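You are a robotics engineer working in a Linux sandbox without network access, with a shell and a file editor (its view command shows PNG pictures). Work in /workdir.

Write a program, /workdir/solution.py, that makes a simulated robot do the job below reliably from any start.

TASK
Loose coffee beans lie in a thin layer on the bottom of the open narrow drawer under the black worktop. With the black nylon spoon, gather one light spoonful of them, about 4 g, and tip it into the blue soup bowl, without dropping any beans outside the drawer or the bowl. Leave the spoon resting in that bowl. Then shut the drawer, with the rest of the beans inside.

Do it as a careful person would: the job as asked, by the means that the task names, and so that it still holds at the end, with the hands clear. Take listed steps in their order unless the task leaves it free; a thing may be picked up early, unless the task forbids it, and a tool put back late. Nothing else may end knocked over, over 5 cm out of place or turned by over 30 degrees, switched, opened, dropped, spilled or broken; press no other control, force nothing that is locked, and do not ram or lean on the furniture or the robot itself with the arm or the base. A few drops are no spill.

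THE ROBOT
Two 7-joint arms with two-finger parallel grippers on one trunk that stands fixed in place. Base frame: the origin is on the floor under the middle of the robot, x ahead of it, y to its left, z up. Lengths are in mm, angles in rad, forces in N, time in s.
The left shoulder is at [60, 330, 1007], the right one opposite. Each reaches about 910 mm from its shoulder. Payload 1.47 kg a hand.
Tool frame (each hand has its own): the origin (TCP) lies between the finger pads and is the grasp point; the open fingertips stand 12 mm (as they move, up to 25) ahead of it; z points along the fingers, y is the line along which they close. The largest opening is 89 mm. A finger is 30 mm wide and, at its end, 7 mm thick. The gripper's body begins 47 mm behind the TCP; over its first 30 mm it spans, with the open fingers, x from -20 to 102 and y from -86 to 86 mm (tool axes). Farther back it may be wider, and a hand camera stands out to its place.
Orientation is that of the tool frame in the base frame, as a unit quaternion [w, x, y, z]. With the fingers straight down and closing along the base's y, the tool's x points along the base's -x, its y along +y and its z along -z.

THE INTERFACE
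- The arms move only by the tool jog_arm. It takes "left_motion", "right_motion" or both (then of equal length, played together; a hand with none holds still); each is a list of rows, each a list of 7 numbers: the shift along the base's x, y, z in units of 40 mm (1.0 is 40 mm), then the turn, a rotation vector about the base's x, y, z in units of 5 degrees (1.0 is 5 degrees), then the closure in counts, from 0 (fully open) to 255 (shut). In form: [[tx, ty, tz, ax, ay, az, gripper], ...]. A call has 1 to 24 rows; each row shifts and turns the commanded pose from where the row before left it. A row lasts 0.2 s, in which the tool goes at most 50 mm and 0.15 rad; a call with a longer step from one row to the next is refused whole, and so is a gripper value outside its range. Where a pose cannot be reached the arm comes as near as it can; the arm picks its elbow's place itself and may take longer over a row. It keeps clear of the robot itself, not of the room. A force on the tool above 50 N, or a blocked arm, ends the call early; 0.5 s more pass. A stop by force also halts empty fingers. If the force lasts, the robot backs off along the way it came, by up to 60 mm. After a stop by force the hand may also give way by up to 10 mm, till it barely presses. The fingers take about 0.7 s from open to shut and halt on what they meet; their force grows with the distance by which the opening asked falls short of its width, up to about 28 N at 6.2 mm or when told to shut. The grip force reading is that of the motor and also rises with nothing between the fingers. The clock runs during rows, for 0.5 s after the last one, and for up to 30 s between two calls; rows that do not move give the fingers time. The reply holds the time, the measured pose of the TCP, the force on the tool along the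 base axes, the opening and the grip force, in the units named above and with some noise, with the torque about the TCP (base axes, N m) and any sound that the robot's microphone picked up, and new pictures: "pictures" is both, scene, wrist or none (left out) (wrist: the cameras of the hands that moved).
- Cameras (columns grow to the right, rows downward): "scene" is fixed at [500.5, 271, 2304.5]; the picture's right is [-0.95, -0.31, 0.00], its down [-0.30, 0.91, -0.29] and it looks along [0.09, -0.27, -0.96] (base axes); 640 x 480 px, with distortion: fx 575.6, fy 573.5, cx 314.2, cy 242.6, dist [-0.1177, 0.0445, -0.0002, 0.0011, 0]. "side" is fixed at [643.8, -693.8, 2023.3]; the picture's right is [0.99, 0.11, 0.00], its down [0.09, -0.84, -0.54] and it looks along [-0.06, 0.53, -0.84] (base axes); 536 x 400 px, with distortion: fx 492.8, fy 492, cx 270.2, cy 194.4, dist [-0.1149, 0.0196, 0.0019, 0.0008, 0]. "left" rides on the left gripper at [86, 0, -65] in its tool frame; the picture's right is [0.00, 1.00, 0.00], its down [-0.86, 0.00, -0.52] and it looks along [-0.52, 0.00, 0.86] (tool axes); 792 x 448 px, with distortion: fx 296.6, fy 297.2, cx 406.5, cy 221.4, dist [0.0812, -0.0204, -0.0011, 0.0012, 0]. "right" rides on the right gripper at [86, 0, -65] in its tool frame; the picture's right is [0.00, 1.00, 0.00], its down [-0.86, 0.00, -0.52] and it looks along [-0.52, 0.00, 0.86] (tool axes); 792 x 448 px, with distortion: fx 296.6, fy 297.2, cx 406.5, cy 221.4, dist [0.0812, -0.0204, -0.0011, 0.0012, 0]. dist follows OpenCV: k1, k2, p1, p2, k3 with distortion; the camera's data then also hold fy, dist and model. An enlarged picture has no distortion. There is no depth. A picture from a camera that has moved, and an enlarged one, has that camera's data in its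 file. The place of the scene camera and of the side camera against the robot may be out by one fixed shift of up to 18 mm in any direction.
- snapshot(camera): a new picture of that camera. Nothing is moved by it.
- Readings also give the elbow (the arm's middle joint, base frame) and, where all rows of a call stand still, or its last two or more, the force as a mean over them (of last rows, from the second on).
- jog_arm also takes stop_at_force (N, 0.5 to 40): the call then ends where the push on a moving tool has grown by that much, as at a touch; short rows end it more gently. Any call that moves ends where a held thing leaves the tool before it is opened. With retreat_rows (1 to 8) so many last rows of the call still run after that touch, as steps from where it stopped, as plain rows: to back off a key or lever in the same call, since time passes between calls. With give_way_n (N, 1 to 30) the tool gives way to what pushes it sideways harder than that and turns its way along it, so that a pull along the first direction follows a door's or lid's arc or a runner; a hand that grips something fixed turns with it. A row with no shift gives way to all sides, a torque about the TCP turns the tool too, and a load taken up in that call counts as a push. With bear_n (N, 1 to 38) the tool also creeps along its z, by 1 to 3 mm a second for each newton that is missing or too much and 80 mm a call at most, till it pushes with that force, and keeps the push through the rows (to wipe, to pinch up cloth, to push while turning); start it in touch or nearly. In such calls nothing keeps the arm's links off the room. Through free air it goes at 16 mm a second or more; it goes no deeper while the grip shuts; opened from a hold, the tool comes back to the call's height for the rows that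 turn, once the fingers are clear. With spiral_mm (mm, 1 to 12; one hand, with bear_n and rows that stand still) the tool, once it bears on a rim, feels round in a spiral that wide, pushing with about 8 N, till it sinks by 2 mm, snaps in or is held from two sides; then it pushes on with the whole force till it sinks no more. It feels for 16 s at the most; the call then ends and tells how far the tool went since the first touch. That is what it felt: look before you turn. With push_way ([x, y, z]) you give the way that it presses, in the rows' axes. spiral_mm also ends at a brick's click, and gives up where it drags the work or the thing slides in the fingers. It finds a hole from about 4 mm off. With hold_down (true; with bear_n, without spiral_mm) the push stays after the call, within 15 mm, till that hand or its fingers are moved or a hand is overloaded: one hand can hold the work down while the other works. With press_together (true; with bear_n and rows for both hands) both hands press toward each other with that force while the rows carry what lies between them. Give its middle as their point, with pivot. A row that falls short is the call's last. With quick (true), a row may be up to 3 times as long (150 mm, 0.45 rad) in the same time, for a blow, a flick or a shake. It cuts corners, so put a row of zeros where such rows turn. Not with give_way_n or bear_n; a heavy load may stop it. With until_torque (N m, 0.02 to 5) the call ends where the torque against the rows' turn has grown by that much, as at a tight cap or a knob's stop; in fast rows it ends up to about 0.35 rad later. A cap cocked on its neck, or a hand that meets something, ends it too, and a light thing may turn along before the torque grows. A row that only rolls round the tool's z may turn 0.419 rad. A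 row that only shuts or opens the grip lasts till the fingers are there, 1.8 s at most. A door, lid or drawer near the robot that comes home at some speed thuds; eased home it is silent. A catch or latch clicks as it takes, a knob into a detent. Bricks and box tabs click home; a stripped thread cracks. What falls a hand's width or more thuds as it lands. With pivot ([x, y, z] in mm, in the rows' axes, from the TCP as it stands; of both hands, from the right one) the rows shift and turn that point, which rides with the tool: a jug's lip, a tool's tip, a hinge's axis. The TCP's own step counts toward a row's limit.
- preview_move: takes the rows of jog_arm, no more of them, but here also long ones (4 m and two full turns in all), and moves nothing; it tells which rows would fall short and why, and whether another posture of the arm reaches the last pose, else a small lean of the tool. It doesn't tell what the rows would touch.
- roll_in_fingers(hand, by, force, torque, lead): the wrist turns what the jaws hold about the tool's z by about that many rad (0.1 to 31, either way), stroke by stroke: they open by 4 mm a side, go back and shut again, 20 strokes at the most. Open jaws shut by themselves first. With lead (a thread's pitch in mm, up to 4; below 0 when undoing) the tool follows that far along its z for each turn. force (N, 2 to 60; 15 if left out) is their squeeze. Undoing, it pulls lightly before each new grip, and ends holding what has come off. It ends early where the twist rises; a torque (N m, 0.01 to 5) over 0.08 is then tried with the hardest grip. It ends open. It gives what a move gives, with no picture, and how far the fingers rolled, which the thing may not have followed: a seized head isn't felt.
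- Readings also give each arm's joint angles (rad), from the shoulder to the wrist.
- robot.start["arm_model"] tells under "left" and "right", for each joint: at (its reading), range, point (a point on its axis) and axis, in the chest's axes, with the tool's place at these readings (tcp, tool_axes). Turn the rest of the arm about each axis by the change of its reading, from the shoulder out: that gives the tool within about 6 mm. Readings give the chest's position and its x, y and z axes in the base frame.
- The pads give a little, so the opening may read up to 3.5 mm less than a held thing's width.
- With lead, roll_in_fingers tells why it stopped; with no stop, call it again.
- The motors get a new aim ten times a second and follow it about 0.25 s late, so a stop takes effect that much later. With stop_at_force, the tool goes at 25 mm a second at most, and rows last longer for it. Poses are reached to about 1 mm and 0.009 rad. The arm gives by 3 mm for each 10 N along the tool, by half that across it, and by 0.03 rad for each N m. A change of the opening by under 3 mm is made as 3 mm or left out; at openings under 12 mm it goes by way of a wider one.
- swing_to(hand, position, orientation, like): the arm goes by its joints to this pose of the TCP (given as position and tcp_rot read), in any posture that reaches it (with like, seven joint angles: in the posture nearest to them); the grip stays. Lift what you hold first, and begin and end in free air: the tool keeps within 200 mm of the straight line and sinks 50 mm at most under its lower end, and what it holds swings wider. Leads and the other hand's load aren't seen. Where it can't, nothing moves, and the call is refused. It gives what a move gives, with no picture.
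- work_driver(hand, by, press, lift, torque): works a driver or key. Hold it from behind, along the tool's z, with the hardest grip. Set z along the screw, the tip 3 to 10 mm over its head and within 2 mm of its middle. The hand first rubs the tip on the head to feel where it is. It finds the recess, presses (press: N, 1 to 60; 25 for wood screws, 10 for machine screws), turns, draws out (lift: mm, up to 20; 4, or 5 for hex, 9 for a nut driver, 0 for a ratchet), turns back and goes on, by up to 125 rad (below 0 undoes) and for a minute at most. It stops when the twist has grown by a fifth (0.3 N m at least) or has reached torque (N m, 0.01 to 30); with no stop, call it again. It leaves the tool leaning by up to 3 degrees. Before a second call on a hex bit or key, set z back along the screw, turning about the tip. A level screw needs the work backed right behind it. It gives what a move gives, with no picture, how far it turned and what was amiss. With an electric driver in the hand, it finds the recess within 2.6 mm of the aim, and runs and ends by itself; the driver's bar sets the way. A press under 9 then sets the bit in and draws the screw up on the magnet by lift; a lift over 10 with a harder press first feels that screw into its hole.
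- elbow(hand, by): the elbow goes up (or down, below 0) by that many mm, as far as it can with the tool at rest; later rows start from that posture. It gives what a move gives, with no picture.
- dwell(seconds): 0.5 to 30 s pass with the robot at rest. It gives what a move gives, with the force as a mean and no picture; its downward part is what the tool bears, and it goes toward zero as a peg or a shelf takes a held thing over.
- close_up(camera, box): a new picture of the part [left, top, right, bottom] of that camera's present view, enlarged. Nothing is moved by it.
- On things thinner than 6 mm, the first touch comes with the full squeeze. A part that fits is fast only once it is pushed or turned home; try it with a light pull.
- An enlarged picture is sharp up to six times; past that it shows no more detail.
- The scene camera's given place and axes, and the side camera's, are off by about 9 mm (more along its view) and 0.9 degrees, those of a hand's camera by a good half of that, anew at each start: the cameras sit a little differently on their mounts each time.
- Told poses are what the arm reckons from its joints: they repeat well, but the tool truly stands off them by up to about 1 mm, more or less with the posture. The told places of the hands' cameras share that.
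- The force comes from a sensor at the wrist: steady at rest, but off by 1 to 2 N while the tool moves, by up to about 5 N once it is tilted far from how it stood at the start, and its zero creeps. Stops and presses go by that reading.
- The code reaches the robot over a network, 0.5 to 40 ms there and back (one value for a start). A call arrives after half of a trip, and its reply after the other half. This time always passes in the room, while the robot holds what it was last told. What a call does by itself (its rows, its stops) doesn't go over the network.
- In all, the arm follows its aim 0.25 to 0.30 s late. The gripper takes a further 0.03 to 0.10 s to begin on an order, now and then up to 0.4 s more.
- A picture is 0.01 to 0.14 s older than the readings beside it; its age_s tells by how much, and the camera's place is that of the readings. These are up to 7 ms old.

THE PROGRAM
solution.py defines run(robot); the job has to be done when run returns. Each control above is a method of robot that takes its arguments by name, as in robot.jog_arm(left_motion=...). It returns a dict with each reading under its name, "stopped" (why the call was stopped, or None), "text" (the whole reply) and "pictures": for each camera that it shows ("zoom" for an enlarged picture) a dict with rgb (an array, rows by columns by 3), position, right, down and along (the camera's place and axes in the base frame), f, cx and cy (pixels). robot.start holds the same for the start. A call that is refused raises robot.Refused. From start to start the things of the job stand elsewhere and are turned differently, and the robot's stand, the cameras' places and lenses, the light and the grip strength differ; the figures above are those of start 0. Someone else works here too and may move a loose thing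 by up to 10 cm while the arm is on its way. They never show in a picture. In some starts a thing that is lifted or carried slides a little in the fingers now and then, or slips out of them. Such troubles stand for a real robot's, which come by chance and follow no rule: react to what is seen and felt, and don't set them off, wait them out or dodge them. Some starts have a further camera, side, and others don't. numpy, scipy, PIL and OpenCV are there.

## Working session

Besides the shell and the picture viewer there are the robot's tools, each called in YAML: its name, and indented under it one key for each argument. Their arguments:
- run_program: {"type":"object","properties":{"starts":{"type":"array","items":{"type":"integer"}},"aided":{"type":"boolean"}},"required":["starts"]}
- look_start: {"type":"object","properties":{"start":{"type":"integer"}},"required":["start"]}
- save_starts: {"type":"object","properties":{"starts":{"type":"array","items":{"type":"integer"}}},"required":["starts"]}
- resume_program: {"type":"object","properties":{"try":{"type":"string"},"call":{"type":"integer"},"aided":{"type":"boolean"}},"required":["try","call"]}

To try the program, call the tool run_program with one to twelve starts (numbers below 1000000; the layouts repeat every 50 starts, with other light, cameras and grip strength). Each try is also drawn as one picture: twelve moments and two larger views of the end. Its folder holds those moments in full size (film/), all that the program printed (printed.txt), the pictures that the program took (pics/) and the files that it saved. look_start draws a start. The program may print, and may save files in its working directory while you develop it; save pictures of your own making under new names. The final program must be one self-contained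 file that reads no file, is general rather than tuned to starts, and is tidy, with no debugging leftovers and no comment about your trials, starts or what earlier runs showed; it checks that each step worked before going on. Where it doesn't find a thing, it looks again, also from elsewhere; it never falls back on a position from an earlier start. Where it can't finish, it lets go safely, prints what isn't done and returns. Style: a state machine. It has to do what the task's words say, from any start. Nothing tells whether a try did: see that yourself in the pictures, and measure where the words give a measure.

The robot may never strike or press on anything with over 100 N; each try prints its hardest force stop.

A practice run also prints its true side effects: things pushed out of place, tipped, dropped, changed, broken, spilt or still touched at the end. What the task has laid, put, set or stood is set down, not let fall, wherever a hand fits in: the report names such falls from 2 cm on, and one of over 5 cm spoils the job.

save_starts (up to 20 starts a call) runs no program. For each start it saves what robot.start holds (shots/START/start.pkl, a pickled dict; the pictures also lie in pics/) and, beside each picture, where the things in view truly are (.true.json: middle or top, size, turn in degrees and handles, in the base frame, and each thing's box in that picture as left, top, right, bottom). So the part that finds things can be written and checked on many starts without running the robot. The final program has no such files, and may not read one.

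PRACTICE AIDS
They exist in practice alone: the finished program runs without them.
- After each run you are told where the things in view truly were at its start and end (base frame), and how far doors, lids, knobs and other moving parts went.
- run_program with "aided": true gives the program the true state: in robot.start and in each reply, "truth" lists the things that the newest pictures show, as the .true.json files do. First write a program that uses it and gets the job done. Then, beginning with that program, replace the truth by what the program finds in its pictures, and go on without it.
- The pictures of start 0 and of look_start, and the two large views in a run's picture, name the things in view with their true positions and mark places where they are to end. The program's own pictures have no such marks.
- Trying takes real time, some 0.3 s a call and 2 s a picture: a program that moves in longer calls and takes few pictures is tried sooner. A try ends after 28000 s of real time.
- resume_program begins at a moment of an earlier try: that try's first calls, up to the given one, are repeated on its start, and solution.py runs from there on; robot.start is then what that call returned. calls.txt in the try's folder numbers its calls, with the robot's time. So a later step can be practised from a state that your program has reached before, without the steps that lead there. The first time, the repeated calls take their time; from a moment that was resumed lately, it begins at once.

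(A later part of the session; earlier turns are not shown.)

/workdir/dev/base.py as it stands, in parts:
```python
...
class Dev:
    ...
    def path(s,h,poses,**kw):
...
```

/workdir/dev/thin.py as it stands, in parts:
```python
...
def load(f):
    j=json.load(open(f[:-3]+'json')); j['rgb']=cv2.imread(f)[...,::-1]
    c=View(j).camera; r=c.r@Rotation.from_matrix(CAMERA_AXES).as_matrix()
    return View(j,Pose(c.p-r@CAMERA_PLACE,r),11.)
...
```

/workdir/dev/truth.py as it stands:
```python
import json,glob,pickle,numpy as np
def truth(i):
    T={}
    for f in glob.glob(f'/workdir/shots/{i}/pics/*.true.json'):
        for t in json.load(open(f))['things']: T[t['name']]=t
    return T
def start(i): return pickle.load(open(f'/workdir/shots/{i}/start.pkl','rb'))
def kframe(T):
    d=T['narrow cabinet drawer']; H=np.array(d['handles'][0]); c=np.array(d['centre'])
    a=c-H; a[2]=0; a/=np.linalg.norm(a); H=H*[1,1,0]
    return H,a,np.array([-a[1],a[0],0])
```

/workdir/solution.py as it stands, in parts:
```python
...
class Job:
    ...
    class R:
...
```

resume_program:
  try: "125_start256470"
  call: 114

```text
start 256470: the program ran to its end; ended at 248 s after 46 calls; force stops 0; side effects: none; picture: runs/127_start256470/film.png
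truly, at the start (base frame, mm): nylon spoon middle [748.0, 387.0, 919.0], turned -101.0 degrees; narrow cabinet drawer middle [684.0, -199.0, 767.0], slid to 420.0 (shut 0.0, open 430.0); soup bowl middle [767.0, 113.0, 943.0], turned 104.0 degrees
truly, at the end (base frame, mm): nylon spoon middle [726.0, 91.0, 963.0], turned -50.0 degrees; narrow cabinet drawer middle [971.0, 108.0, 767.0], slid to -0.0 (shut 0.0, open 430.0); soup bowl middle [767.0, 113.0, 943.0], turned 104.0 degrees
truly, parts that move: narrow cabinet drawer slides from 0 (shut) to 430 (open) mm: 420 at the start, -0 to 420 on the way, -0 at the end; dishwasher start button slides from 0 (shut) to 2 (open) mm: -0 at the start, -0 to -0 on the way, -0 at the end; dishwasher dry button slides from 0 (shut) to 2 (open) mm: -0 at the start, -0 to -0 on the way, -0 at the end; dishwasher cycle button slides from 0 (shut) to 2 (open) mm: -0 at the start, -0 to -0 on the way, -0 at the end; front left burner knob turns from 0 (shut) to 200 (open) degrees: 0 at the start, 0 to 0 on the way, 0 at the end; foil box lid turns from 0 (shut) to 130 (open) degrees: 58 at the start, 58 to 58 on the way, 58 at the end; sign slider slides from 0 (shut) to 88 (open) mm: -0 at the start, -0 to -0 on the way, -0 at the end; back left burner knob turns from 0 (shut) to 200 (open) degrees: 0 at the start, 0 to 0 on the way, 0 at the end
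[335.7629038   88.75044705 187.90516921]
221.0 221.0 [822.1600652052979, -50.5712812997138, 0.0, 47.05206537040869] [767.0, 113.0]
```

```bash
cd /workdir && ls runs/126_start900611/pics | tr '\n' ' '; cat > dev/stitch.py <<'EOF'
import sys,glob,json,cv2,numpy as np
d=sys.argv[1]
z=sorted(glob.glob(d+'/pics/*_zoom.png'))
J=[json.load(open(f[:-3]+'json')) for f in z]
hand=[f for f,j in zip(z,J) if j['position'][2]<1600][-18:]; fix=[f for f,j in zip(z,J) if j['position'][2]>=1600]
print(cv2.imread(hand[0]).shape,cv2.imread(fix[0]).shape,len(fix))
g=lambda f,s:cv2.resize((255*(cv2.imread(f)/255.)**.7).astype(np.uint8),s,interpolation=cv2.INTER_AREA)
V=[np.hstack([np.vstack([g(hand[k+3*i+j],(400,226)) for j in range(3)]) for i in range(3)]) for k in range(0,len(hand),9)]
F=[np.hstack([g(f,(300,225)) for f in fix[k:k+4]]) for k in range(0,len(fix),4)]
cv2.imwrite('/tmp/m.png',np.vstack(V+F))
EOF
python3 dev/stitch.py runs/126_start900611
```

```text
129_left.json 129_left.png 130_zoom.json 130_zoom.png 131_zoom.json 131_zoom.png 132_zoom.json 132_zoom.png 133_zoom.json 133_zoom.png 134_zoom.json 134_zoom.png 135_zoom.json 135_zoom.png 136_zoom.json 136_zoom.png 137_zoom.json 137_zoom.png 138_zoom.json 138_zoom.png 145_right.json 145_right.png 146_zoom.json 146_zoom.png 147_zoom.json 147_zoom.png 148_zoom.json 148_zoom.png 149_zoom.json 149_zoom.png 150_zoom.json 150_zoom.png 151_zoom.json 151_zoom.png 152_zoom.json 152_zoom.png 153_zoom.json 153_zoom.png 154_zoom.json 154_zoom.png 157_scene.json 157_scene.png 158_zoom.json 158_zoom.png 159_zoom.json 159_zoom.png 160_zoom.json 160_zoom.png 161_zoom.json 161_zoom.png 162_side.json 162_side.png 163_zoom.json 163_zoom.png 164_zoom.json 164_zoom.png 165_zoom.json 165_zoom.png 166_zoom.json 166_zoom.png (447, 792, 3) (480, 640, 3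) 8
```

View /tmp/m.png

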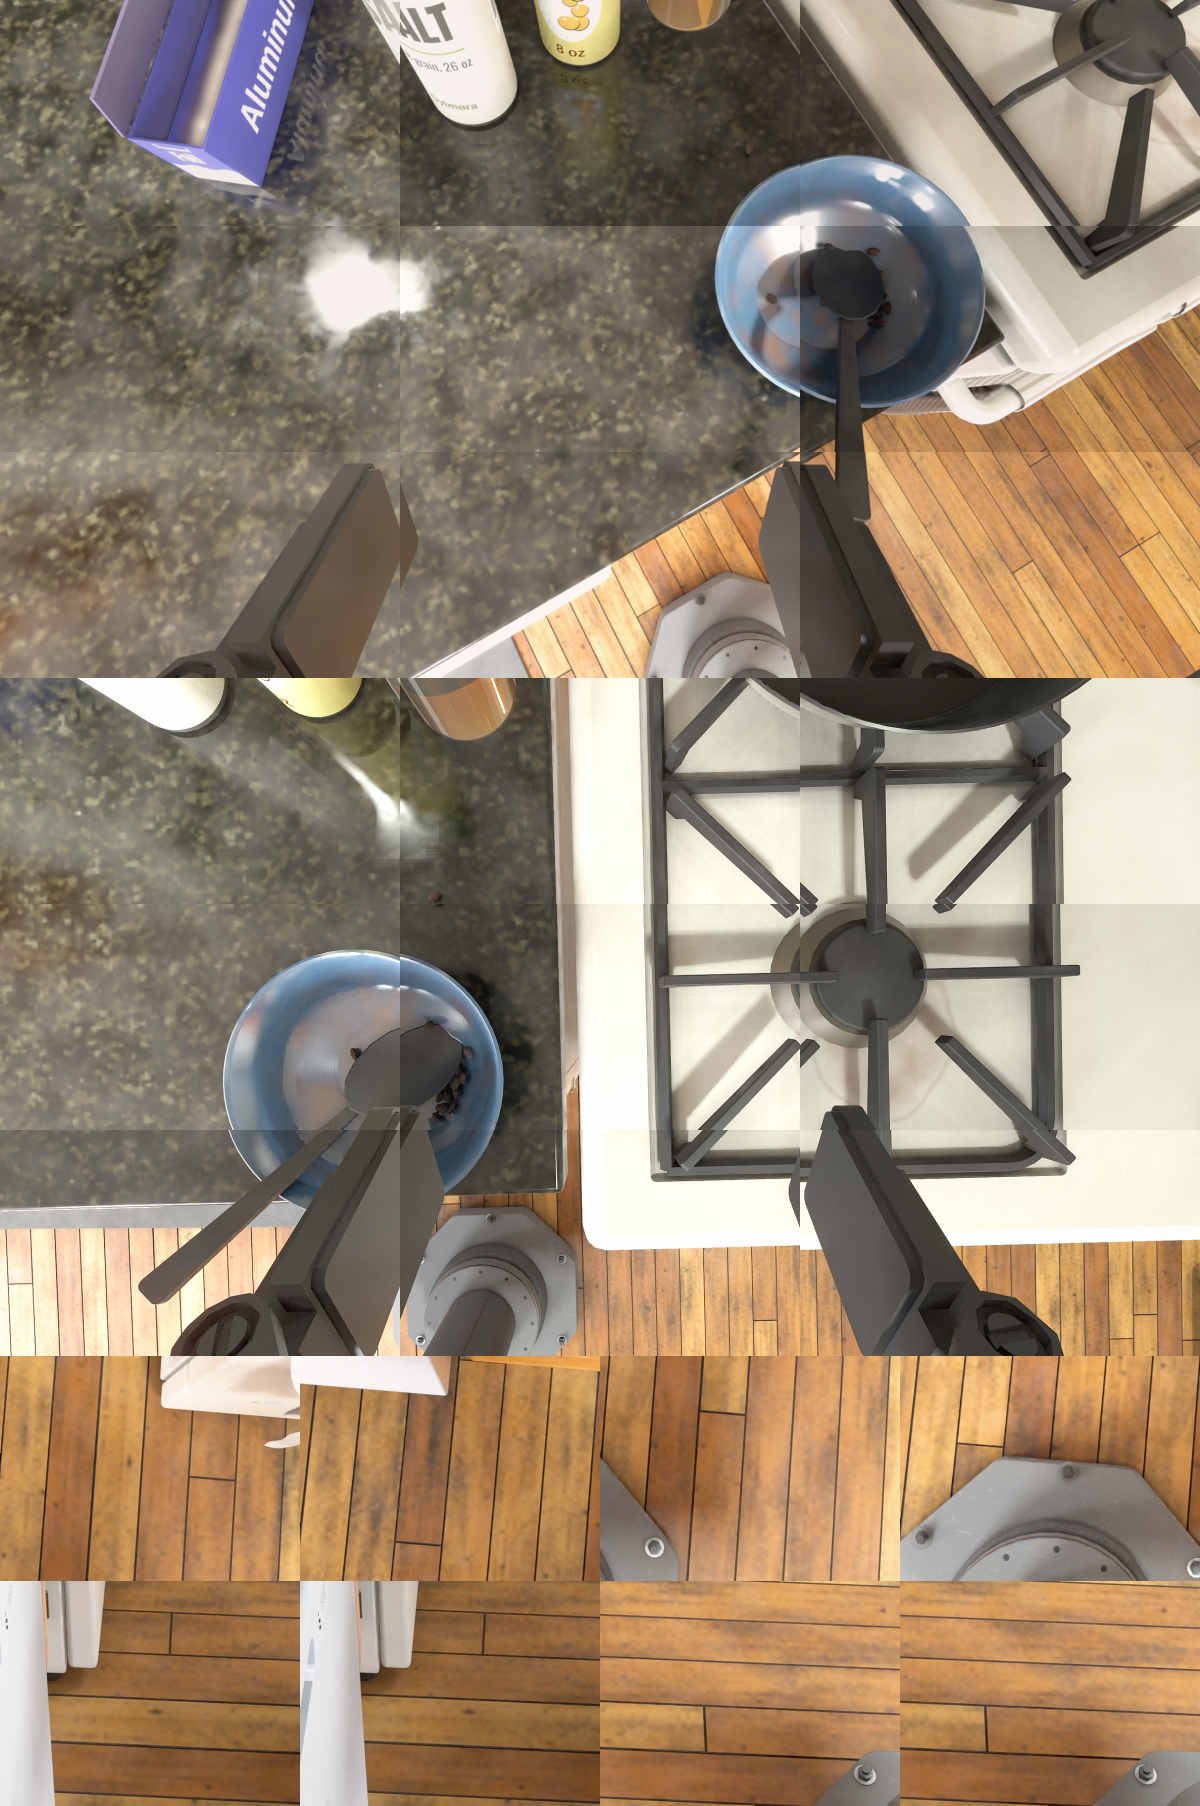

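```bash
cd /workdir && tail -c 300 solution.py && cat > dev/stray2.py <<'EOF'
"""bean candidates in the end-of-try close-ups: red blobs on the worktop, dark blobs on floor and stove"""
import sys,glob,json,cv2,numpy as np; sys.path.insert(0,'dev')
from truth import truth,kframe
rows=[]
for d in sys.argv[1:]:
    T=truth(int(d.split('start')[-1])%50); H,ax,ay=kframe(T); B=np.array(T['soup bowl']['centre'])
    z=sorted(glob.glob(d+'/pics/*_zoom.png')); top=[]; flo=[]
    for f in z:
        j=json.load(open(f[:-3]+'json')); p=np.array(j['position']); R=np.array([j['right'],j['down'],j['along']])
        im=cv2.imread(f); h,w=im.shape[:2]; u,v=np.meshgrid(np.arange(w),np.arange(h))
        r=np.dstack([(u-j['cx'])/j['f'],(v-j['cy'])/j.get('fy',j['f']),np.ones((h,w))])@R
        at=lambda zz:p+r*((zz-p[2])/np.minimum(r[...,2:],-.01))
        hand=p[2]<1600; P=at(918 if hand else 3); Q=at(971)
        kx,ky=(P-H)@ax-420,(P-H)@ay
        s=j['f']/np.median((P-p)@R[2])   # px per mm
        a=np.log(cv2.GaussianBlur(im.astype(np.float32),(0,0),max(1.3*s,.8))+8)
        if hand:
            ok=(kx>3)&(kx<330+150*(ky>330))&(ky>-150)&(ky<900)&(np.linalg.norm((Q-B)[...,:2],axis=2)>82)
            val=a[...,2]-a[...,1]-0.5*np.clip(a[...,1]-a[...,0]-0.1,0,1)
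        else:
            ok=np.ones((h,w),bool); val=-a[...,2]
            ok&=np.linalg.norm(P[...,:2],axis=2)>300
        n=int(10*s)+2; ring=np.zeros((2*n+5,)*2,np.uint8); cv2.circle(ring,(n+2,n+2),n,1,3)
        sc=(val-cv2.dilate(val,ring))*ok
        for k in range(2):
            y,x=np.unravel_index(sc.argmax(),sc.shape); m=sc.max()
            c=cv2.resize(cv2.getRectSubPix(im,(int(50*s),)*2,(float(x),float(y))),(140,140),interpolation=cv2.INTER_CUBIC); c=(255*(c/255.)**.7).astype(np.uint8)
            cv2.putText(c,d.split('start')[-1]+' %.2f'%m,(2,12),0,.42,(0,255,255)); cv2.putText(c,'%s k %d %d'%(f.split('/')[-1][:3],kx[y,x],ky[y,x]),(2,135),0,.42,(0,255,255))
            (top if hand else flo).append((m,c)); cv2.circle(sc,(int(x),int(y)),2*n,0,-1)
    best=lambda L,n:[c for _,c in sorted(L,key=lambda e:-e[0])][:n]
    rows.append(np.hstack(best(top,4)+best(flo,4)))
cv2.imwrite('/tmp/m.png',np.vstack(rows))
EOF
python3 dev/stray2.py runs/126* runs/127*
```

```text
916858], [792.0, -58.0]), (185.2, [631.211083103499, -187.72324843550916, 0.0, -5.29008120537127], [732.0, -138.0]), (220.0, [584.2079725052085, 238.31529148348136, 0.0, 38.82480644308316], [668.0, 335.0]), (156.6, [634.4614212569468, -153.26302135403878, 0.0, -2.901910468883643], [736.0, -212.0])]
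```

View /tmp/m.png

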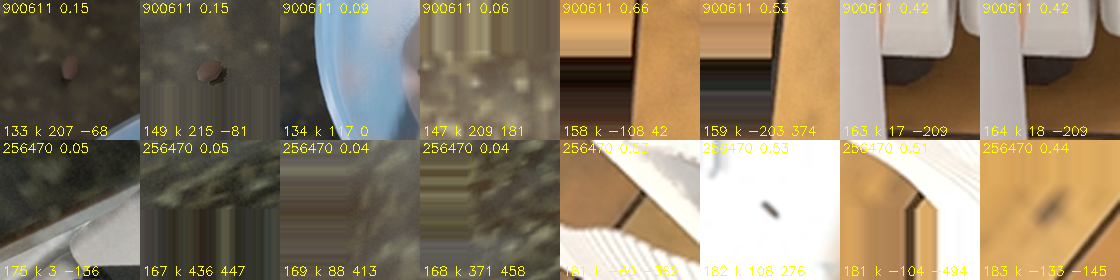

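resume_program:
  try: "125_start199666"
  call: 100

```text
start 199666: the program ran to its end; ended at 228 s after 46 calls; force stops 0; side effects: none; picture: runs/128_start199666/film.png
truly, at the start (base frame, mm): nylon spoon middle [823.0, 370.0, 919.0], turned 49.0 degrees; narrow cabinet drawer middle [416.0, -151.0, 767.0], slid to 420.0 (shut 0.0, open 430.0); soup bowl middle [777.0, -10.0, 943.0], turned -172.0 degrees
truly, at the end (base frame, mm): nylon spoon middle [733.0, 10.0, 964.0], turned -118.0 degrees; narrow cabinet drawer middle [833.0, -102.0, 767.0], slid to -0.0 (shut 0.0, open 430.0); soup bowl middle [777.0, -10.0, 943.0], turned -172.0 degrees
truly, parts that move: narrow cabinet drawer slides from 0 (shut) to 430 (open) mm: 420 at the start, -0 to 420 on the way, -0 at the end; dishwasher cycle button slides from 0 (shut) to 2 (open) mm: -0 at the start, -0 to -0 on the way, -0 at the end; dishwasher dry button slides from 0 (shut) to 2 (open) mm: -0 at the start, -0 to -0 on the way, -0 at the end; dishwasher start button slides from 0 (shut) to 2 (open) mm: -0 at the start, -0 to -0 on the way, -0 at the end; front left burner knob turns from 0 (shut) to 200 (open) degrees: 0 at the start, 0 to 0 on the way, 0 at the end; foil box lid turns from 0 (shut) to 130 (open) degrees: 58 at the start, 58 to 58 on the way, 58 at the end; sign slider slides from 0 (shut) to 88 (open) mm: -0 at the start, -0 to -0 on the way, -0 at the end; back left burner knob turns from 0 (shut) to 200 (open) degrees: 0 at the start, 0 to 0 on the way, 0 at the end
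[ 576.0293718  -104.87192081  -88.28736911]
200.1 200.1 [617.214808614395, -127.71124900296354, 0.0, 6.602080229647989] [777.0, -11.0]
```

resume_program:
  try: "125_start286430"
  call: 98

```text
start 286430: the program ran to its end; ended at 227 s after 45 calls; force stops 0; side effects: none; picture: runs/129_start286430/film.png
truly, at the start (base frame, mm): nylon spoon middle [882.0, 231.0, 919.0], turned -5.0 degrees; narrow cabinet drawer middle [458.0, -111.0, 767.0], slid to 420.0 (shut 0.0, open 430.0); soup bowl middle [752.0, -67.0, 943.0], turned -22.0 degrees
truly, at the end (base frame, mm): nylon spoon middle [711.0, -44.0, 963.0], turned -119.0 degrees; narrow cabinet drawer middle [877.0, -87.0, 767.0], slid to -0.0 (shut 0.0, open 430.0); soup bowl middle [752.0, -67.0, 943.0], turned -22.0 degrees
truly, parts that move: narrow cabinet drawer slides from 0 (shut) to 430 (open) mm: 420 at the start, -0 to 420 on the way, -0 at the end; dishwasher cycle button slides from 0 (shut) to 2 (open) mm: -0 at the start, -0 to -0 on the way, -0 at the end; dishwasher dry button slides from 0 (shut) to 2 (open) mm: -0 at the start, -0 to -0 on the way, -0 at the end; dishwasher start button slides from 0 (shut) to 2 (open) mm: -0 at the start, -0 to -0 on the way, -0 at the end; foil box lid turns from 0 (shut) to 130 (open) degrees: 58 at the start, 58 to 58 on the way, 58 at the end; sign slider slides from 0 (shut) to 88 (open) mm: -0 at the start, -0 to -0 on the way, -0 at the end; front left burner knob turns from 0 (shut) to 200 (open) degrees: 0 at the start, 0 to 0 on the way, 0 at the end; back left burner knob turns from 0 (shut) to 200 (open) degrees: 0 at the start, 0 to 0 on the way, 0 at the end
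[619.81266873 -72.64352298 -88.43423833]
199.9 199.9 [660.2483434353371, -98.8837397941964, 0.0, 3.4283685588549666] [752.0, -67.0]
```

resume_program:
  try: "125_start956847"
  call: 79

```text
start 956847: the program ran to its end; ended at 184 s after 46 calls; force stops 0; side effects: none; picture: runs/130_start956847/film.png
truly, at the start (base frame, mm): nylon spoon middle [743.0, 239.0, 919.0], turned -154.0 degrees; narrow cabinet drawer middle [432.0, -143.0, 767.0], slid to 420.0 (shut 0.0, open 430.0); soup bowl middle [736.0, -212.0, 943.0], turned 120.0 degrees
truly, at the end (base frame, mm): nylon spoon middle [701.0, -184.0, 963.0], turned -129.0 degrees; narrow cabinet drawer middle [851.0, -166.0, 767.0], slid to -0.0 (shut 0.0, open 430.0); soup bowl middle [736.0, -212.0, 943.0], turned 120.0 degrees
truly, parts that move: narrow cabinet drawer slides from 0 (shut) to 430 (open) mm: 420 at the start, -0 to 420 on the way, -0 at the end; dishwasher cycle button slides from 0 (shut) to 2 (open) mm: -0 at the start, -0 to -0 on the way, -0 at the end; dishwasher dry button slides from 0 (shut) to 2 (open) mm: -0 at the start, -0 to -0 on the way, -0 at the end; dishwasher start button slides from 0 (shut) to 2 (open) mm: -0 at the start, -0 to -0 on the way, -0 at the end; front left burner knob turns from 0 (shut) to 200 (open) degrees: 0 at the start, 0 to 0 on the way, 0 at the end; foil box lid turns from 0 (shut) to 130 (open) degrees: 58 at the start, 58 to 58 on the way, 58 at the end; sign slider slides from 0 (shut) to 88 (open) mm: -0 at the start, -0 to -0 on the way, -0 at the end; back left burner knob turns from 0 (shut) to 200 (open) degrees: 0 at the start, 0 to 0 on the way, 0 at the end
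[ 595.61402388 -123.56548688  -88.13418339]
156.6 156.6 [634.4614212569468, -153.26302135403878, 0.0, -2.901910468883643] [736.0, -212.0]
```

resume_program:
  try: "125_start766633"
  call: 90

```text
start 766633: the program ran to its end; ended at 212 s after 46 calls; force stops 0; side effects: none; picture: runs/131_start766633/film.png
truly, at the start (base frame, mm): nylon spoon middle [748.0, 316.0, 919.0], turned -30.0 degrees; narrow cabinet drawer middle [429.0, -169.0, 767.0], slid to 420.0 (shut 0.0, open 430.0); soup bowl middle [732.0, -138.0, 943.0], turned 52.0 degrees
truly, at the end (base frame, mm): nylon spoon middle [694.0, -109.0, 964.0], turned -123.0 degrees; narrow cabinet drawer middle [848.0, -209.0, 767.0], slid to -0.0 (shut 0.0, open 430.0); soup bowl middle [732.0, -138.0, 943.0], turned 52.0 degrees
truly, parts that move: narrow cabinet drawer slides from 0 (shut) to 430 (open) mm: 420 at the start, -0 to 420 on the way, -0 at the end; dishwasher cycle button slides from 0 (shut) to 2 (open) mm: -0 at the start, -0 to -0 on the way, -0 at the end; dishwasher dry button slides from 0 (shut) to 2 (open) mm: -0 at the start, -0 to -0 on the way, -0 at the end; dishwasher start button slides from 0 (shut) to 2 (open) mm: -0 at the start, -0 to -0 on the way, -0 at the end; front left burner knob turns from 0 (shut) to 200 (open) degrees: 0 at the start, 0 to 0 on the way, 0 at the end; sign slider slides from 0 (shut) to 88 (open) mm: -0 at the start, -0 to -0 on the way, -0 at the end; back left burner knob turns from 0 (shut) to 200 (open) degrees: 0 at the start, 0 to 0 on the way, 0 at the end; narrow cabinet door turns from 0 (shut) to 100 (open) degrees: 0 at the start, 0 to 0 on the way, 0 at the end
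[ 592.7871733  -159.66756265  -87.47645055]
185.2 185.2 [631.211083103499, -187.72324843550916, 0.0, -5.29008120537127] [732.0, -138.0]
```

resume_program:
  try: "125_start731064"
  call: 94

```text
start 731064: the program ran to its end; ended at 223 s after 46 calls; force stops 0; side effects: none; picture: runs/132_start731064/film.png
truly, at the start (base frame, mm): nylon spoon middle [821.0, 264.0, 919.0], turned 179.0 degrees; narrow cabinet drawer middle [391.0, -155.0, 767.0], slid to 420.0 (shut 0.0, open 430.0); soup bowl middle [792.0, -58.0, 943.0], turned -54.0 degrees
truly, at the end (base frame, mm): nylon spoon middle [742.0, -34.0, 966.0], turned -116.0 degrees; narrow cabinet drawer middle [810.0, -184.0, 767.0], slid to -0.0 (shut 0.0, open 430.0); soup bowl middle [792.0, -58.0, 943.0], turned -54.0 degrees
truly, parts that move: narrow cabinet drawer slides from 0 (shut) to 430 (open) mm: 420 at the start, -0 to 420 on the way, -0 at the end; front left burner knob turns from 0 (shut) to 200 (open) degrees: 0 at the start, 0 to 0 on the way, 0 at the end; dishwasher cycle button slides from 0 (shut) to 2 (open) mm: -0 at the start, -0 to -0 on the way, -0 at the end; dishwasher dry button slides from 0 (shut) to 2 (open) mm: -0 at the start, -0 to -0 on the way, -0 at the end; dishwasher start button slides from 0 (shut) to 2 (open) mm: -0 at the start, -0 to -0 on the way, -0 at the end; foil box lid turns from 0 (shut) to 130 (open) degrees: 58 at the start, 58 to 58 on the way, 58 at the end; sign slider slides from 0 (shut) to 88 (open) mm: -0 at the start, -0 to -0 on the way, -0 at the end; back left burner knob turns from 0 (shut) to 200 (open) degrees: 0 at the start, 0 to 0 on the way, 0 at the end
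[ 555.82711994 -137.53465362  -87.64119061]
195.7 195.7 [592.862966125165, -169.88390533641768, 0.0, -4.21694282916858] [792.0, -58.0]
```

resume_program:
  try: "125_start637590"
  call: 120

```text
start 637590: the program ran to its end; ended at 261 s after 46 calls; force stops 0; side effects: none; picture: runs/133_start637590/film.png
truly, at the start (base frame, mm): nylon spoon middle [342.0, 747.0, 919.0], turned 147.0 degrees; narrow cabinet drawer middle [424.0, 113.0, 767.0], slid to 420.0 (shut 0.0, open 430.0); soup bowl middle [568.0, 428.0, 943.0], turned -8.0 degrees
truly, at the end (base frame, mm): nylon spoon middle [520.0, 419.0, 964.0], turned -79.0 degrees; narrow cabinet drawer middle [755.0, 372.0, 767.0], slid to -0.0 (shut 0.0, open 430.0); soup bowl middle [568.0, 428.0, 943.0], turned -8.0 degrees
truly, parts that move: narrow cabinet drawer slides from 0 (shut) to 430 (open) mm: 420 at the start, -0 to 420 on the way, -0 at the end; dishwasher cycle button slides from 0 (shut) to 2 (open) mm: -0 at the start, -0 to -0 on the way, -0 at the end; dishwasher dry button slides from 0 (shut) to 2 (open) mm: -0 at the start, -0 to -0 on the way, -0 at the end; dishwasher start button slides from 0 (shut) to 2 (open) mm: -0 at the start, -0 to -0 on the way, -0 at the end; front left burner knob turns from 0 (shut) to 200 (open) degrees: 0 at the start, 0 to 0 on the way, 0 at the end; foil box lid turns from 0 (shut) to 130 (open) degrees: 58 at the start, 58 to 58 on the way, 58 at the end; sign slider slides from 0 (shut) to 88 (open) mm: -0 at the start, -0 to -0 on the way, -0 at the end; back left burner knob turns from 0 (shut) to 200 (open) degrees: 0 at the start, 0 to 0 on the way, 0 at the end
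[535.83664104 240.05409332 -87.28680852]
231.5 231.5 [584.2547169903314, 236.91789162624463, 0.0, 37.71319688601837] [568.0, 429.0]
```

resume_program:
  try: "125_start471504"
  call: 120

```text
start 471504: the program ran to its end; ended at 287 s after 47 calls; force stops 0; side effects: none; picture: runs/134_start471504/film.png
truly, at the start (base frame, mm): nylon spoon middle [890.0, 166.0, 919.0], turned 113.0 degrees; narrow cabinet drawer middle [503.0, -200.0, 767.0], slid to 420.0 (shut 0.0, open 430.0); soup bowl middle [801.0, -47.0, 943.0], turned -1.0 degrees
truly, at the end (base frame, mm): nylon spoon middle [760.0, -24.0, 964.0], turned -123.0 degrees; narrow cabinet drawer middle [920.0, -248.0, 767.0], slid to -0.0 (shut 0.0, open 430.0); soup bowl middle [801.0, -47.0, 943.0], turned -1.0 degrees
truly, parts that move: narrow cabinet drawer slides from 0 (shut) to 430 (open) mm: 420 at the start, -0 to 420 on the way, -0 at the end; dishwasher cycle button slides from 0 (shut) to 2 (open) mm: -0 at the start, -0 to -0 on the way, -0 at the end; dishwasher dry button slides from 0 (shut) to 2 (open) mm: -0 at the start, -0 to -0 on the way, -0 at the end; dishwasher start button slides from 0 (shut) to 2 (open) mm: -0 at the start, -0 to -0 on the way, -0 at the end; front left burner knob turns from 0 (shut) to 200 (open) degrees: 0 at the start, 0 to 0 on the way, 0 at the end; sign slider slides from 0 (shut) to 88 (open) mm: -0 at the start, -0 to -0 on the way, -0 at the end; dishwasher upper rack slides from 0 (shut) to 430 (open) mm: 0 at the start, 0 to 0 on the way, 0 at the end; foil box lid turns from 0 (shut) to 130 (open) degrees: 58 at the start, 58 to 58 on the way, 58 at the end
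[ 667.07254949 -191.01909449  -88.14843263]
255.1 255.1 [704.214808614395, -223.28875099703646, 0.0, -6.602080229647989] [801.0, -47.0]
```

resume_program:
  try: "125_start625327"
  call: 92

```text
start 625327: the program ran to its end; ended at 221 s after 46 calls; force stops 0; side effects: none; picture: runs/135_start625327/film.png
truly, at the start (base frame, mm): nylon spoon middle [866.0, 70.0, 919.0], turned -6.0 degrees; narrow cabinet drawer middle [402.0, -172.0, 767.0], slid to 420.0 (shut 0.0, open 430.0); soup bowl middle [725.0, -116.0, 943.0], turned -20.0 degrees
truly, at the end (base frame, mm): nylon spoon middle [685.0, -88.0, 964.0], turned -125.0 degrees; narrow cabinet drawer middle [821.0, -201.0, 767.0], slid to -0.0 (shut 0.0, open 430.0); soup bowl middle [725.0, -116.0, 943.0], turned -20.0 degrees
truly, parts that move: narrow cabinet drawer slides from 0 (shut) to 430 (open) mm: 420 at the start, -0 to 420 on the way, -0 at the end; dishwasher cycle button slides from 0 (shut) to 2 (open) mm: -0 at the start, -0 to -0 on the way, -0 at the end; dishwasher dry button slides from 0 (shut) to 2 (open) mm: -0 at the start, -0 to -0 on the way, -0 at the end; dishwasher start button slides from 0 (shut) to 2 (open) mm: -0 at the start, -0 to -0 on the way, -0 at the end; front left burner knob turns from 0 (shut) to 200 (open) degrees: 0 at the start, 0 to 0 on the way, 0 at the end; foil box lid turns from 0 (shut) to 130 (open) degrees: 58 at the start, 58 to 58 on the way, 58 at the end; sign slider slides from 0 (shut) to 88 (open) mm: -0 at the start, -0 to -0 on the way, -0 at the end; back left burner knob turns from 0 (shut) to 200 (open) degrees: 0 at the start, 0 to 0 on the way, 0 at the end
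[ 566.43369867 -155.43180467  -87.9322052 ]
190.2 190.2 [604.1286297667525, -185.04055675914532, 0.0, -3.6913859864512757] [725.0, -116.0]
```

resume_program:
  try: "125_start890979"
  call: 112

```text
start 890979: the program ran to its end; ended at 247 s after 46 calls; force stops 0; side effects: none; picture: runs/136_start890979/film.png
truly, at the start (base frame, mm): nylon spoon middle [697.0, 510.0, 919.0], turned -150.0 degrees; narrow cabinet drawer middle [426.0, 111.0, 767.0], slid to 420.0 (shut 0.0, open 430.0); soup bowl middle [668.0, 335.0, 943.0], turned -48.0 degrees; dishwasher cycle button middle [390.0, 434.0, 812.0], slid to -0.0 (shut 0.0, open 2.0); dishwasher dry button middle [409.0, 411.0, 805.0], slid to -0.0 (shut 0.0, open 2.0); dishwasher start button middle [430.0, 384.0, 805.0], slid to -0.0 (shut 0.0, open 2.0)
truly, at the end (base frame, mm): nylon spoon middle [613.0, 334.0, 966.0], turned -93.0 degrees; narrow cabinet drawer middle [753.0, 375.0, 767.0], slid to -0.0 (shut 0.0, open 430.0); soup bowl middle [668.0, 335.0, 943.0], turned -48.0 degrees
truly, parts that move: narrow cabinet drawer slides from 0 (shut) to 430 (open) mm: 420 at the start, -0 to 420 on the way, -0 at the end; dishwasher cycle button slides from 0 (shut) to 2 (open) mm: -0 at the start, -0 to -0 on the way, -0 at the end; dishwasher dry button slides from 0 (shut) to 2 (open) mm: -0 at the start, -0 to -0 on the way, -0 at the end; dishwasher start button slides from 0 (shut) to 2 (open) mm: -0 at the start, -0 to -0 on the way, -0 at the end; front left burner knob turns from 0 (shut) to 200 (open) degrees: 0 at the start, 0 to 0 on the way, 0 at the end; foil box lid turns from 0 (shut) to 130 (open) degrees: 58 at the start, 58 to 58 on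 the way, 58 at the end; sign slider slides from 0 (shut) to 88 (open) mm: -0 at the start, -0 to -0 on the way, -0 at the end; back left burner knob turns from 0 (shut) to 200 (open) degrees: 0 at the start, 0 to 0 on the way, 0 at the end
[540.19823523 234.20889569 -88.49655672]
220.0 220.0 [584.2079725052085, 238.31529148348136, 0.0, 38.82480644308316] [668.0, 335.0]
```

resume_program:
  try: "125_start414102"
  call: 123

```text
start 414102: the program ran to its end; ended at 278 s after 47 calls; force stops 0; side effects: none; picture: runs/137_start414102/film.png
truly, at the start (base frame, mm): nylon spoon middle [850.0, 223.0, 919.0], turned 86.0 degrees; narrow cabinet drawer middle [446.0, -170.0, 767.0], slid to 420.0 (shut 0.0, open 430.0); soup bowl middle [792.0, -134.0, 943.0], turned -87.0 degrees
truly, at the end (base frame, mm): nylon spoon middle [749.0, -108.0, 965.0], turned -122.0 degrees; narrow cabinet drawer middle [864.0, -130.0, 767.0], slid to -0.0 (shut 0.0, open 430.0); soup bowl middle [792.0, -134.0, 943.0], turned -87.0 degrees
truly, parts that move: narrow cabinet drawer slides from 0 (shut) to 430 (open) mm: 420 at the start, -0 to 420 on the way, -0 at the end; dishwasher cycle button slides from 0 (shut) to 2 (open) mm: -0 at the start, -0 to -0 on the way, -0 at the end; dishwasher dry button slides from 0 (shut) to 2 (open) mm: -0 at the start, -0 to -0 on the way, -0 at the end; dishwasher start button slides from 0 (shut) to 2 (open) mm: -0 at the start, -0 to -0 on the way, -0 at the end; front left burner knob turns from 0 (shut) to 200 (open) degrees: 0 at the start, 0 to 0 on the way, 0 at the end; foil box lid turns from 0 (shut) to 130 (open) degrees: 58 at the start, 58 to 58 on the way, 58 at the end; sign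 slider slides from 0 (shut) to 88 (open) mm: -0 at the start, -0 to -0 on the way, -0 at the end; back left burner knob turns from 0 (shut) to 200 (open) degrees: 0 at the start, 0 to 0 on the way, 0 at the end
[ 606.41878397 -126.38874987  -87.49438681]
246.9 246.9 [648.0290079420159, -150.35829089452622, 0.0, 5.552971033036804] [792.0, -134.0]
```

resume_program:
  try: "125_start353451"
  call: 101

```text
start 353451: the program ran to its end; ended at 229 s after 45 calls; force stops 0; side effects: none; picture: runs/138_start353451/film.png
truly, at the start (base frame, mm): nylon spoon middle [749.0, 426.0, 919.0], turned 84.0 degrees; narrow cabinet drawer middle [433.0, -132.0, 767.0], slid to 420.0 (shut 0.0, open 430.0); soup bowl middle [724.0, 115.0, 943.0], turned 33.0 degrees
truly, at the end (base frame, mm): nylon spoon middle [681.0, 132.0, 963.0], turned -111.0 degrees; narrow cabinet drawer middle [852.0, -106.0, 767.0], slid to -0.0 (shut 0.0, open 430.0); soup bowl middle [724.0, 115.0, 943.0], turned 33.0 degrees
truly, parts that move: narrow cabinet drawer slides from 0 (shut) to 430 (open) mm: 420 at the start, -0 to 420 on the way, -0 at the end; dishwasher cycle button slides from 0 (shut) to 2 (open) mm: -0 at the start, -0 to -0 on the way, -0 at the end; dishwasher dry button slides from 0 (shut) to 2 (open) mm: -0 at the start, -0 to -0 on the way, -0 at the end; dishwasher start button slides from 0 (shut) to 2 (open) mm: -0 at the start, -0 to -0 on the way, -0 at the end; front left burner knob turns from 0 (shut) to 200 (open) degrees: 0 at the start, 0 to 0 on the way, 0 at the end; foil box lid turns from 0 (shut) to 130 (open) degrees: 58 at the start, 58 to 58 on the way, 58 at the end; sign slider slides from 0 (shut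) to 88 (open) mm: -0 at the start, -0 to -0 on the way, -0 at the end; back left burner knob turns from 0 (shut) to 200 (open) degrees: 0 at the start, 0 to 0 on the way, 0 at the end
[597.19698049 -94.55730329 -87.98427239]
201.6 201.6 [635.1286297667525, -118.95944324085468, 0.0, 3.6913859864512757] [724.0, 115.0]
```

```bash
cd /workdir && cp dev/final_v9.py solution.py && sed -i 's/            ok&=np.linalg.norm(P\[...,:2\],axis=2)>300/            ok\&=np.linalg.norm(P[...,:2],axis=2)>300; ok[:14]=ok[-14:]=False; ok[:,:14]=ok[:,-14:]=False/' dev/stray2.py && python3 dev/stray2.py runs/12[789]_* runs/13[0-8]_*
```

```text
(no output)
```

View /tmp/m.png

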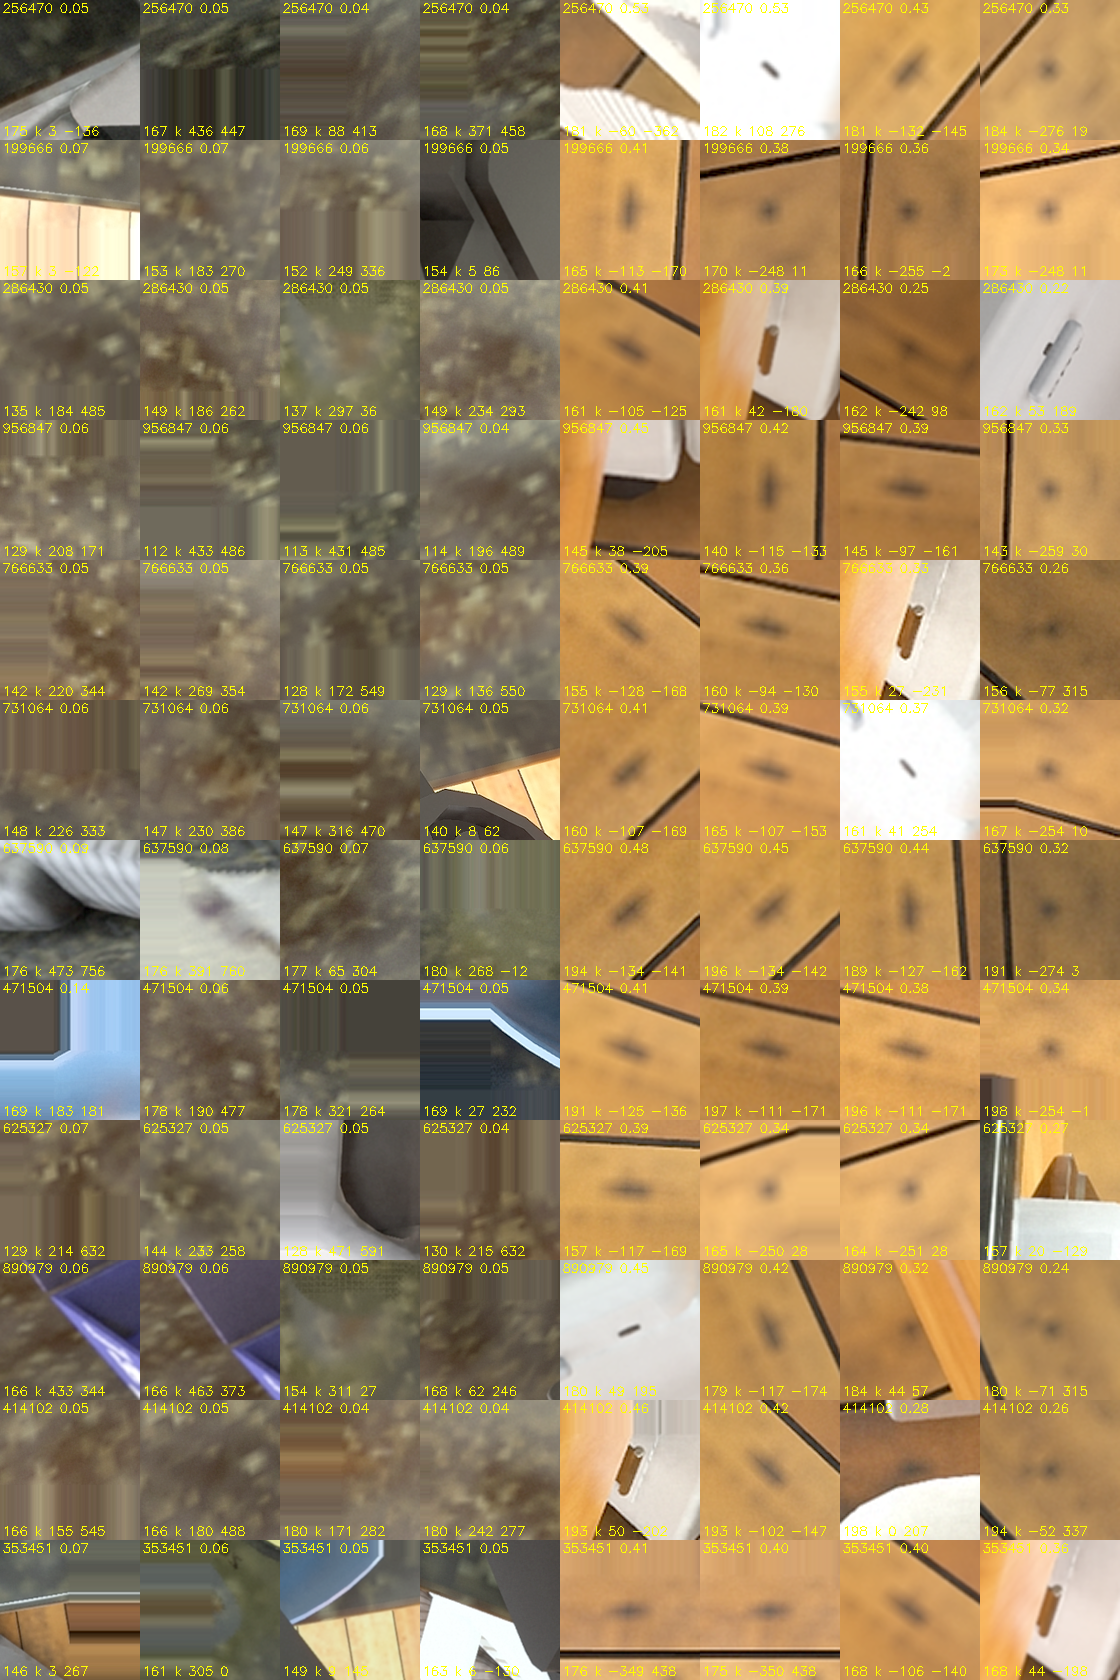

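```bash
cd /workdir && ls runs/108_start535710; cat runs/108_start535710/printed.txt; tail -12 runs/108_start535710/calls.txt; grep -ln "spil\|weigh\|dump" dev/*.py dev/*.sh; ls -t dev | head -30 | tr '\n' ' '
```

```text
calls.txt
film
film.png
pics
printed.txt
solution.py
35 64.0 s jog_arm
36 64.1 s preview_move
37 66.7 s jog_arm
38 69.4 s jog_arm
39 74.2 s jog_arm
40 78.4 s jog_arm
41 78.4 s close_up
42 80.9 s jog_arm
43 84.0 s jog_arm
44 87.2 s jog_arm
45 87.2 s snapshot
46 87.3 s close_up
dev/base.py
dev/build.py
dev/final_049.py
dev/final_v6.py
dev/final_v7.py
dev/final_v8.py
dev/final_v9.py
dev/heapdata.py
dev/mkexp.py
dev/tail.py
dev/thin.py
dev/x2.py
stray2.py stitch.py mkend.py n6.py j1.py mkunder.py n5.py look_under.py n4.py n3.py roll_head.py n2.py n1.py mm.py src_v9 final_v9.py elog.py k1.py k2.py src_v8 final_v8.py thin.py chk.sh src_v7 final_v7.py mkj.py insp.py mkexp.py r9.py r8.py 
```

```bash
cd /workdir && tail -22 runs/108_start535710/solution.py | cut -c1-400; cat dev/n1.py; for s in 256470 199666 286430 956847 766633 731064 637590 471504 625327 890979; do n=$(grep snapshot runs/125_start$s/calls.txt | tail -2 | head -1 | cut -d' ' -f1); echo $s $(sed -n "$((n+1))p" runs/125_start$s/calls.txt); done
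```

```text
def run(robot):
    pass
def run(robot):
    job,pic=setup(robot,'left',(785,-126)); hand=job.hand
    # take the bowl's place as the program saw it
    low=job.carried; out=job.planner.outward(low.p); job.room.bowl=low.p*[1,1,0]-5*out+BOWL_RIM_Z*Z; print(job.room.bowl,low.p,np.degrees(np.arcsin(-low.r[2,0])))
    def both(n):
        p=robot.close_up(camera='left',box=[250,0,560,190])["pictures"]["zoom"]; pic.n+=1; cv2.imwrite(f"x{pic.n:02d}_{n}.png",np.asarray(p["rgb"])[...,::-1])
        fixed(robot,CAM,job.room.bowl-35*Z,75,n,pic); print(n,hand.read('contact_force'),job.carried.p-WORKTOP_Z*Z,(job.carried.p-job.room.bowl)@out)
    def leaning(pitch, inside):
        spoon = job.at_bowl(2 - BOWL_RADIUS, BOWL_RIM_Z + 9, pitch) @ Pose(inside * X)
        return spoon.shifted(max(BOWL_RIM_Z + 3 - (spoon @ job.held)(FINGER_CORNER)[2], 0) * Z)
    laid = job.first_in_reach(itertools.starmap(leaning, job.LAY_STYLES)); print(np.degrees(np.arcsin(-laid.r[2,0])))
    both('start')
    job.carry(laid.shifted(12 * Z), 50); both('plus12')
    job.carry(laid, 12); both('laid')
    hand.set_opening(Grip.opening); both('open')
    hand.wait(2); both('later')
    job.back_off(); hand.look()
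CAM='side'
256470 82 151.3 s close_up
199666 68 130.6 s close_up
286430 66 131.0 s close_up
956847 47 88.2 s close_up
766633 58 115.9 s close_up
731064 62 126.2 s close_up
637590 87 160.1 s close_up
471504 88 185.2 s close_up
625327 60 119.7 s close_up
890979 79 148.8 s close_up
```

```bash
cd /workdir && printf 'def run(robot):\n    pass\n' > solution.py
```

```text
(no output)
```

resume_program:
  try: "125_start256470"
  call: 82

```text
start 256470: the program ran to its end; ended at 151 s after 0 calls; force stops 0; side effects: spilled 4 ml or g; pan spoon is still touched; something was spilt; picture: runs/139_start256470/film.png
truly, at the start (base frame, mm): nylon spoon middle [748.0, 387.0, 919.0], turned -101.0 degrees; narrow cabinet drawer middle [684.0, -199.0, 767.0], slid to 420.0 (shut 0.0, open 430.0); soup bowl middle [767.0, 113.0, 943.0], turned 104.0 degrees
truly, at the end (base frame, mm): nylon spoon middle [680.0, 61.0, 1012.0], turned -57.0 degrees; narrow cabinet drawer middle [684.0, -199.0, 767.0], slid to 420.0 (shut 0.0, open 430.0); soup bowl middle [767.0, 113.0, 943.0], turned 104.0 degrees; dishwasher start button middle [649.0, 72.0, 805.0], slid to -0.0 (shut 0.0, open 2.0); dishwasher dry button middle [625.0, 95.0, 805.0], slid to -0.0 (shut 0.0, open 2.0); dishwasher cycle button middle [603.0, 116.0, 812.0], slid to -0.0 (shut 0.0, open 2.0); sea salt canister middle [1011.0, 272.0, 1023.0], turned -85.0 degrees
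truly, parts that move: narrow cabinet drawer slides from 0 (shut) to 430 (open) mm: 420 at the start, 420 to 420 on the way, 420 at the end; dishwasher start button slides from 0 (shut) to 2 (open) mm: -0 at the start, -0 to -0 on the way, -0 at the end; dishwasher dry button slides from 0 (shut) to 2 (open) mm: -0 at the start, -0 to -0 on the way, -0 at the end; dishwasher cycle button slides from 0 (shut) to 2 (open) mm: -0 at the start, -0 to -0 on the way, -0 at the end; front left burner knob turns from 0 (shut) to 200 (open) degrees: 0 at the start, 0 to 0 on the way, 0 at the end; foil box lid turns from 0 (shut) to 130 (open) degrees: 58 at the start, 58 to 58 on the way, 58 at the end; sign slider slides from 0 (shut) to 88 (open) mm: -0 at the start, -0 to -0 on the way, -0 at the end; back left burner knob turns from 0 (shut) to 200 (open) degrees: 0 at the start, 0 to 0 on the way, 0 at the end
```

resume_program:
  try: "125_start199666"
  call: 68

```text
start 199666: the program ran to its end; ended at 131 s after 0 calls; force stops 0; side effects: spilled 4 ml or g; pan spoon is still touched; something was spilt; picture: runs/140_start199666/film.png
truly, at the start (base frame, mm): nylon spoon middle [823.0, 370.0, 919.0], turned 49.0 degrees; narrow cabinet drawer middle [416.0, -151.0, 767.0], slid to 420.0 (shut 0.0, open 430.0); soup bowl middle [777.0, -10.0, 943.0], turned -172.0 degrees
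truly, at the end (base frame, mm): nylon spoon middle [687.0, 33.0, 1010.0], turned -115.0 degrees; narrow cabinet drawer middle [416.0, -151.0, 767.0], slid to 420.0 (shut 0.0, open 430.0); soup bowl middle [777.0, -10.0, 943.0], turned -172.0 degrees; dishwasher start button middle [564.0, 78.0, 805.0], slid to -0.0 (shut 0.0, open 2.0); dishwasher dry button middle [560.0, 112.0, 805.0], slid to -0.0 (shut 0.0, open 2.0); dishwasher cycle button middle [557.0, 142.0, 812.0], slid to -0.0 (shut 0.0, open 2.0); sea salt canister middle [970.0, -3.0, 1023.0], turned -125.0 degrees; cooking spray can middle [986.0, -100.0, 1021.0], turned -123.0 degrees; spray can cap middle [986.0, -100.0, 1144.0], turned -123.0 degrees; peppercorn jar middle [1051.0, -9.0, 985.0], turned -83.0 degrees; oil bottle middle [985.0, -194.0, 1021.0], turned -73.0 degrees; lid middle [985.0, -194.0, 1121.0], turned -73.0 degrees
truly, parts that move: narrow cabinet drawer slides from 0 (shut) to 430 (open) mm: 420 at the start, 420 to 420 on the way, 420 at the end; dishwasher cycle button slides from 0 (shut) to 2 (open) mm: -0 at the start, -0 to -0 on the way, -0 at the end; dishwasher dry button slides from 0 (shut) to 2 (open) mm: -0 at the start, -0 to -0 on the way, -0 at the end; dishwasher start button slides from 0 (shut) to 2 (open) mm: -0 at the start, -0 to -0 on the way, -0 at the end; front left burner knob turns from 0 (shut) to 200 (open) degrees: 0 at the start, 0 to 0 on the way, 0 at the end; foil box lid turns from 0 (shut) to 130 (open) degrees: 58 at the start, 58 to 58 on the way, 58 at the end; sign slider slides from 0 (shut) to 88 (open) mm: -0 at the start, -0 to -0 on the way, -0 at the end; back left burner knob turns from 0 (shut) to 200 (open) degrees: 0 at the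 start, 0 to 0 on the way, 0 at the end
```

resume_program:
  try: "125_start286430"
  call: 66

```text
start 286430: the program ran to its end; ended at 131 s after 0 calls; force stops 0; side effects: spilled 4 ml or g; pan spoon is still touched; something was spilt; picture: runs/141_start286430/film.png
truly, at the start (base frame, mm): nylon spoon middle [882.0, 231.0, 919.0], turned -5.0 degrees; narrow cabinet drawer middle [458.0, -111.0, 767.0], slid to 420.0 (shut 0.0, open 430.0); soup bowl middle [752.0, -67.0, 943.0], turned -22.0 degrees
truly, at the end (base frame, mm): nylon spoon middle [665.0, -16.0, 1012.0], turned -119.0 degrees; narrow cabinet drawer middle [458.0, -111.0, 767.0], slid to 420.0 (shut 0.0, open 430.0); soup bowl middle [752.0, -67.0, 943.0], turned -22.0 degrees; dishwasher start button middle [620.0, 109.0, 805.0], slid to -0.0 (shut 0.0, open 2.0); dishwasher dry button middle [618.0, 143.0, 805.0], slid to -0.0 (shut 0.0, open 2.0); dishwasher cycle button middle [617.0, 173.0, 812.0], slid to -0.0 (shut 0.0, open 2.0); sea salt canister middle [1020.0, 4.0, 1023.0], turned -129.0 degrees; cooking spray can middle [1031.0, -93.0, 1021.0], turned -127.0 degrees; spray can cap middle [1031.0, -93.0, 1144.0], turned -127.0 degrees; oil bottle middle [1024.0, -188.0, 1021.0], turned -77.0 degrees
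truly, parts that move: narrow cabinet drawer slides from 0 (shut) to 430 (open) mm: 420 at the start, 420 to 420 on the way, 420 at the end; dishwasher cycle button slides from 0 (shut) to 2 (open) mm: -0 at the start, -0 to -0 on the way, -0 at the end; dishwasher dry button slides from 0 (shut) to 2 (open) mm: -0 at the start, -0 to -0 on the way, -0 at the end; dishwasher start button slides from 0 (shut) to 2 (open) mm: -0 at the start, -0 to -0 on the way, -0 at the end; foil box lid turns from 0 (shut) to 130 (open) degrees: 58 at the start, 58 to 58 on the way, 58 at the end; sign slider slides from 0 (shut) to 88 (open) mm: -0 at the start, -0 to -0 on the way, -0 at the end; front left burner knob turns from 0 (shut) to 200 (open) degrees: 0 at the start, 0 to 0 on the way, 0 at the end; back left burner knob turns from 0 (shut) to 200 (open) degrees: 0 at the start, 0 to 0 on the way, 0 at the end
```

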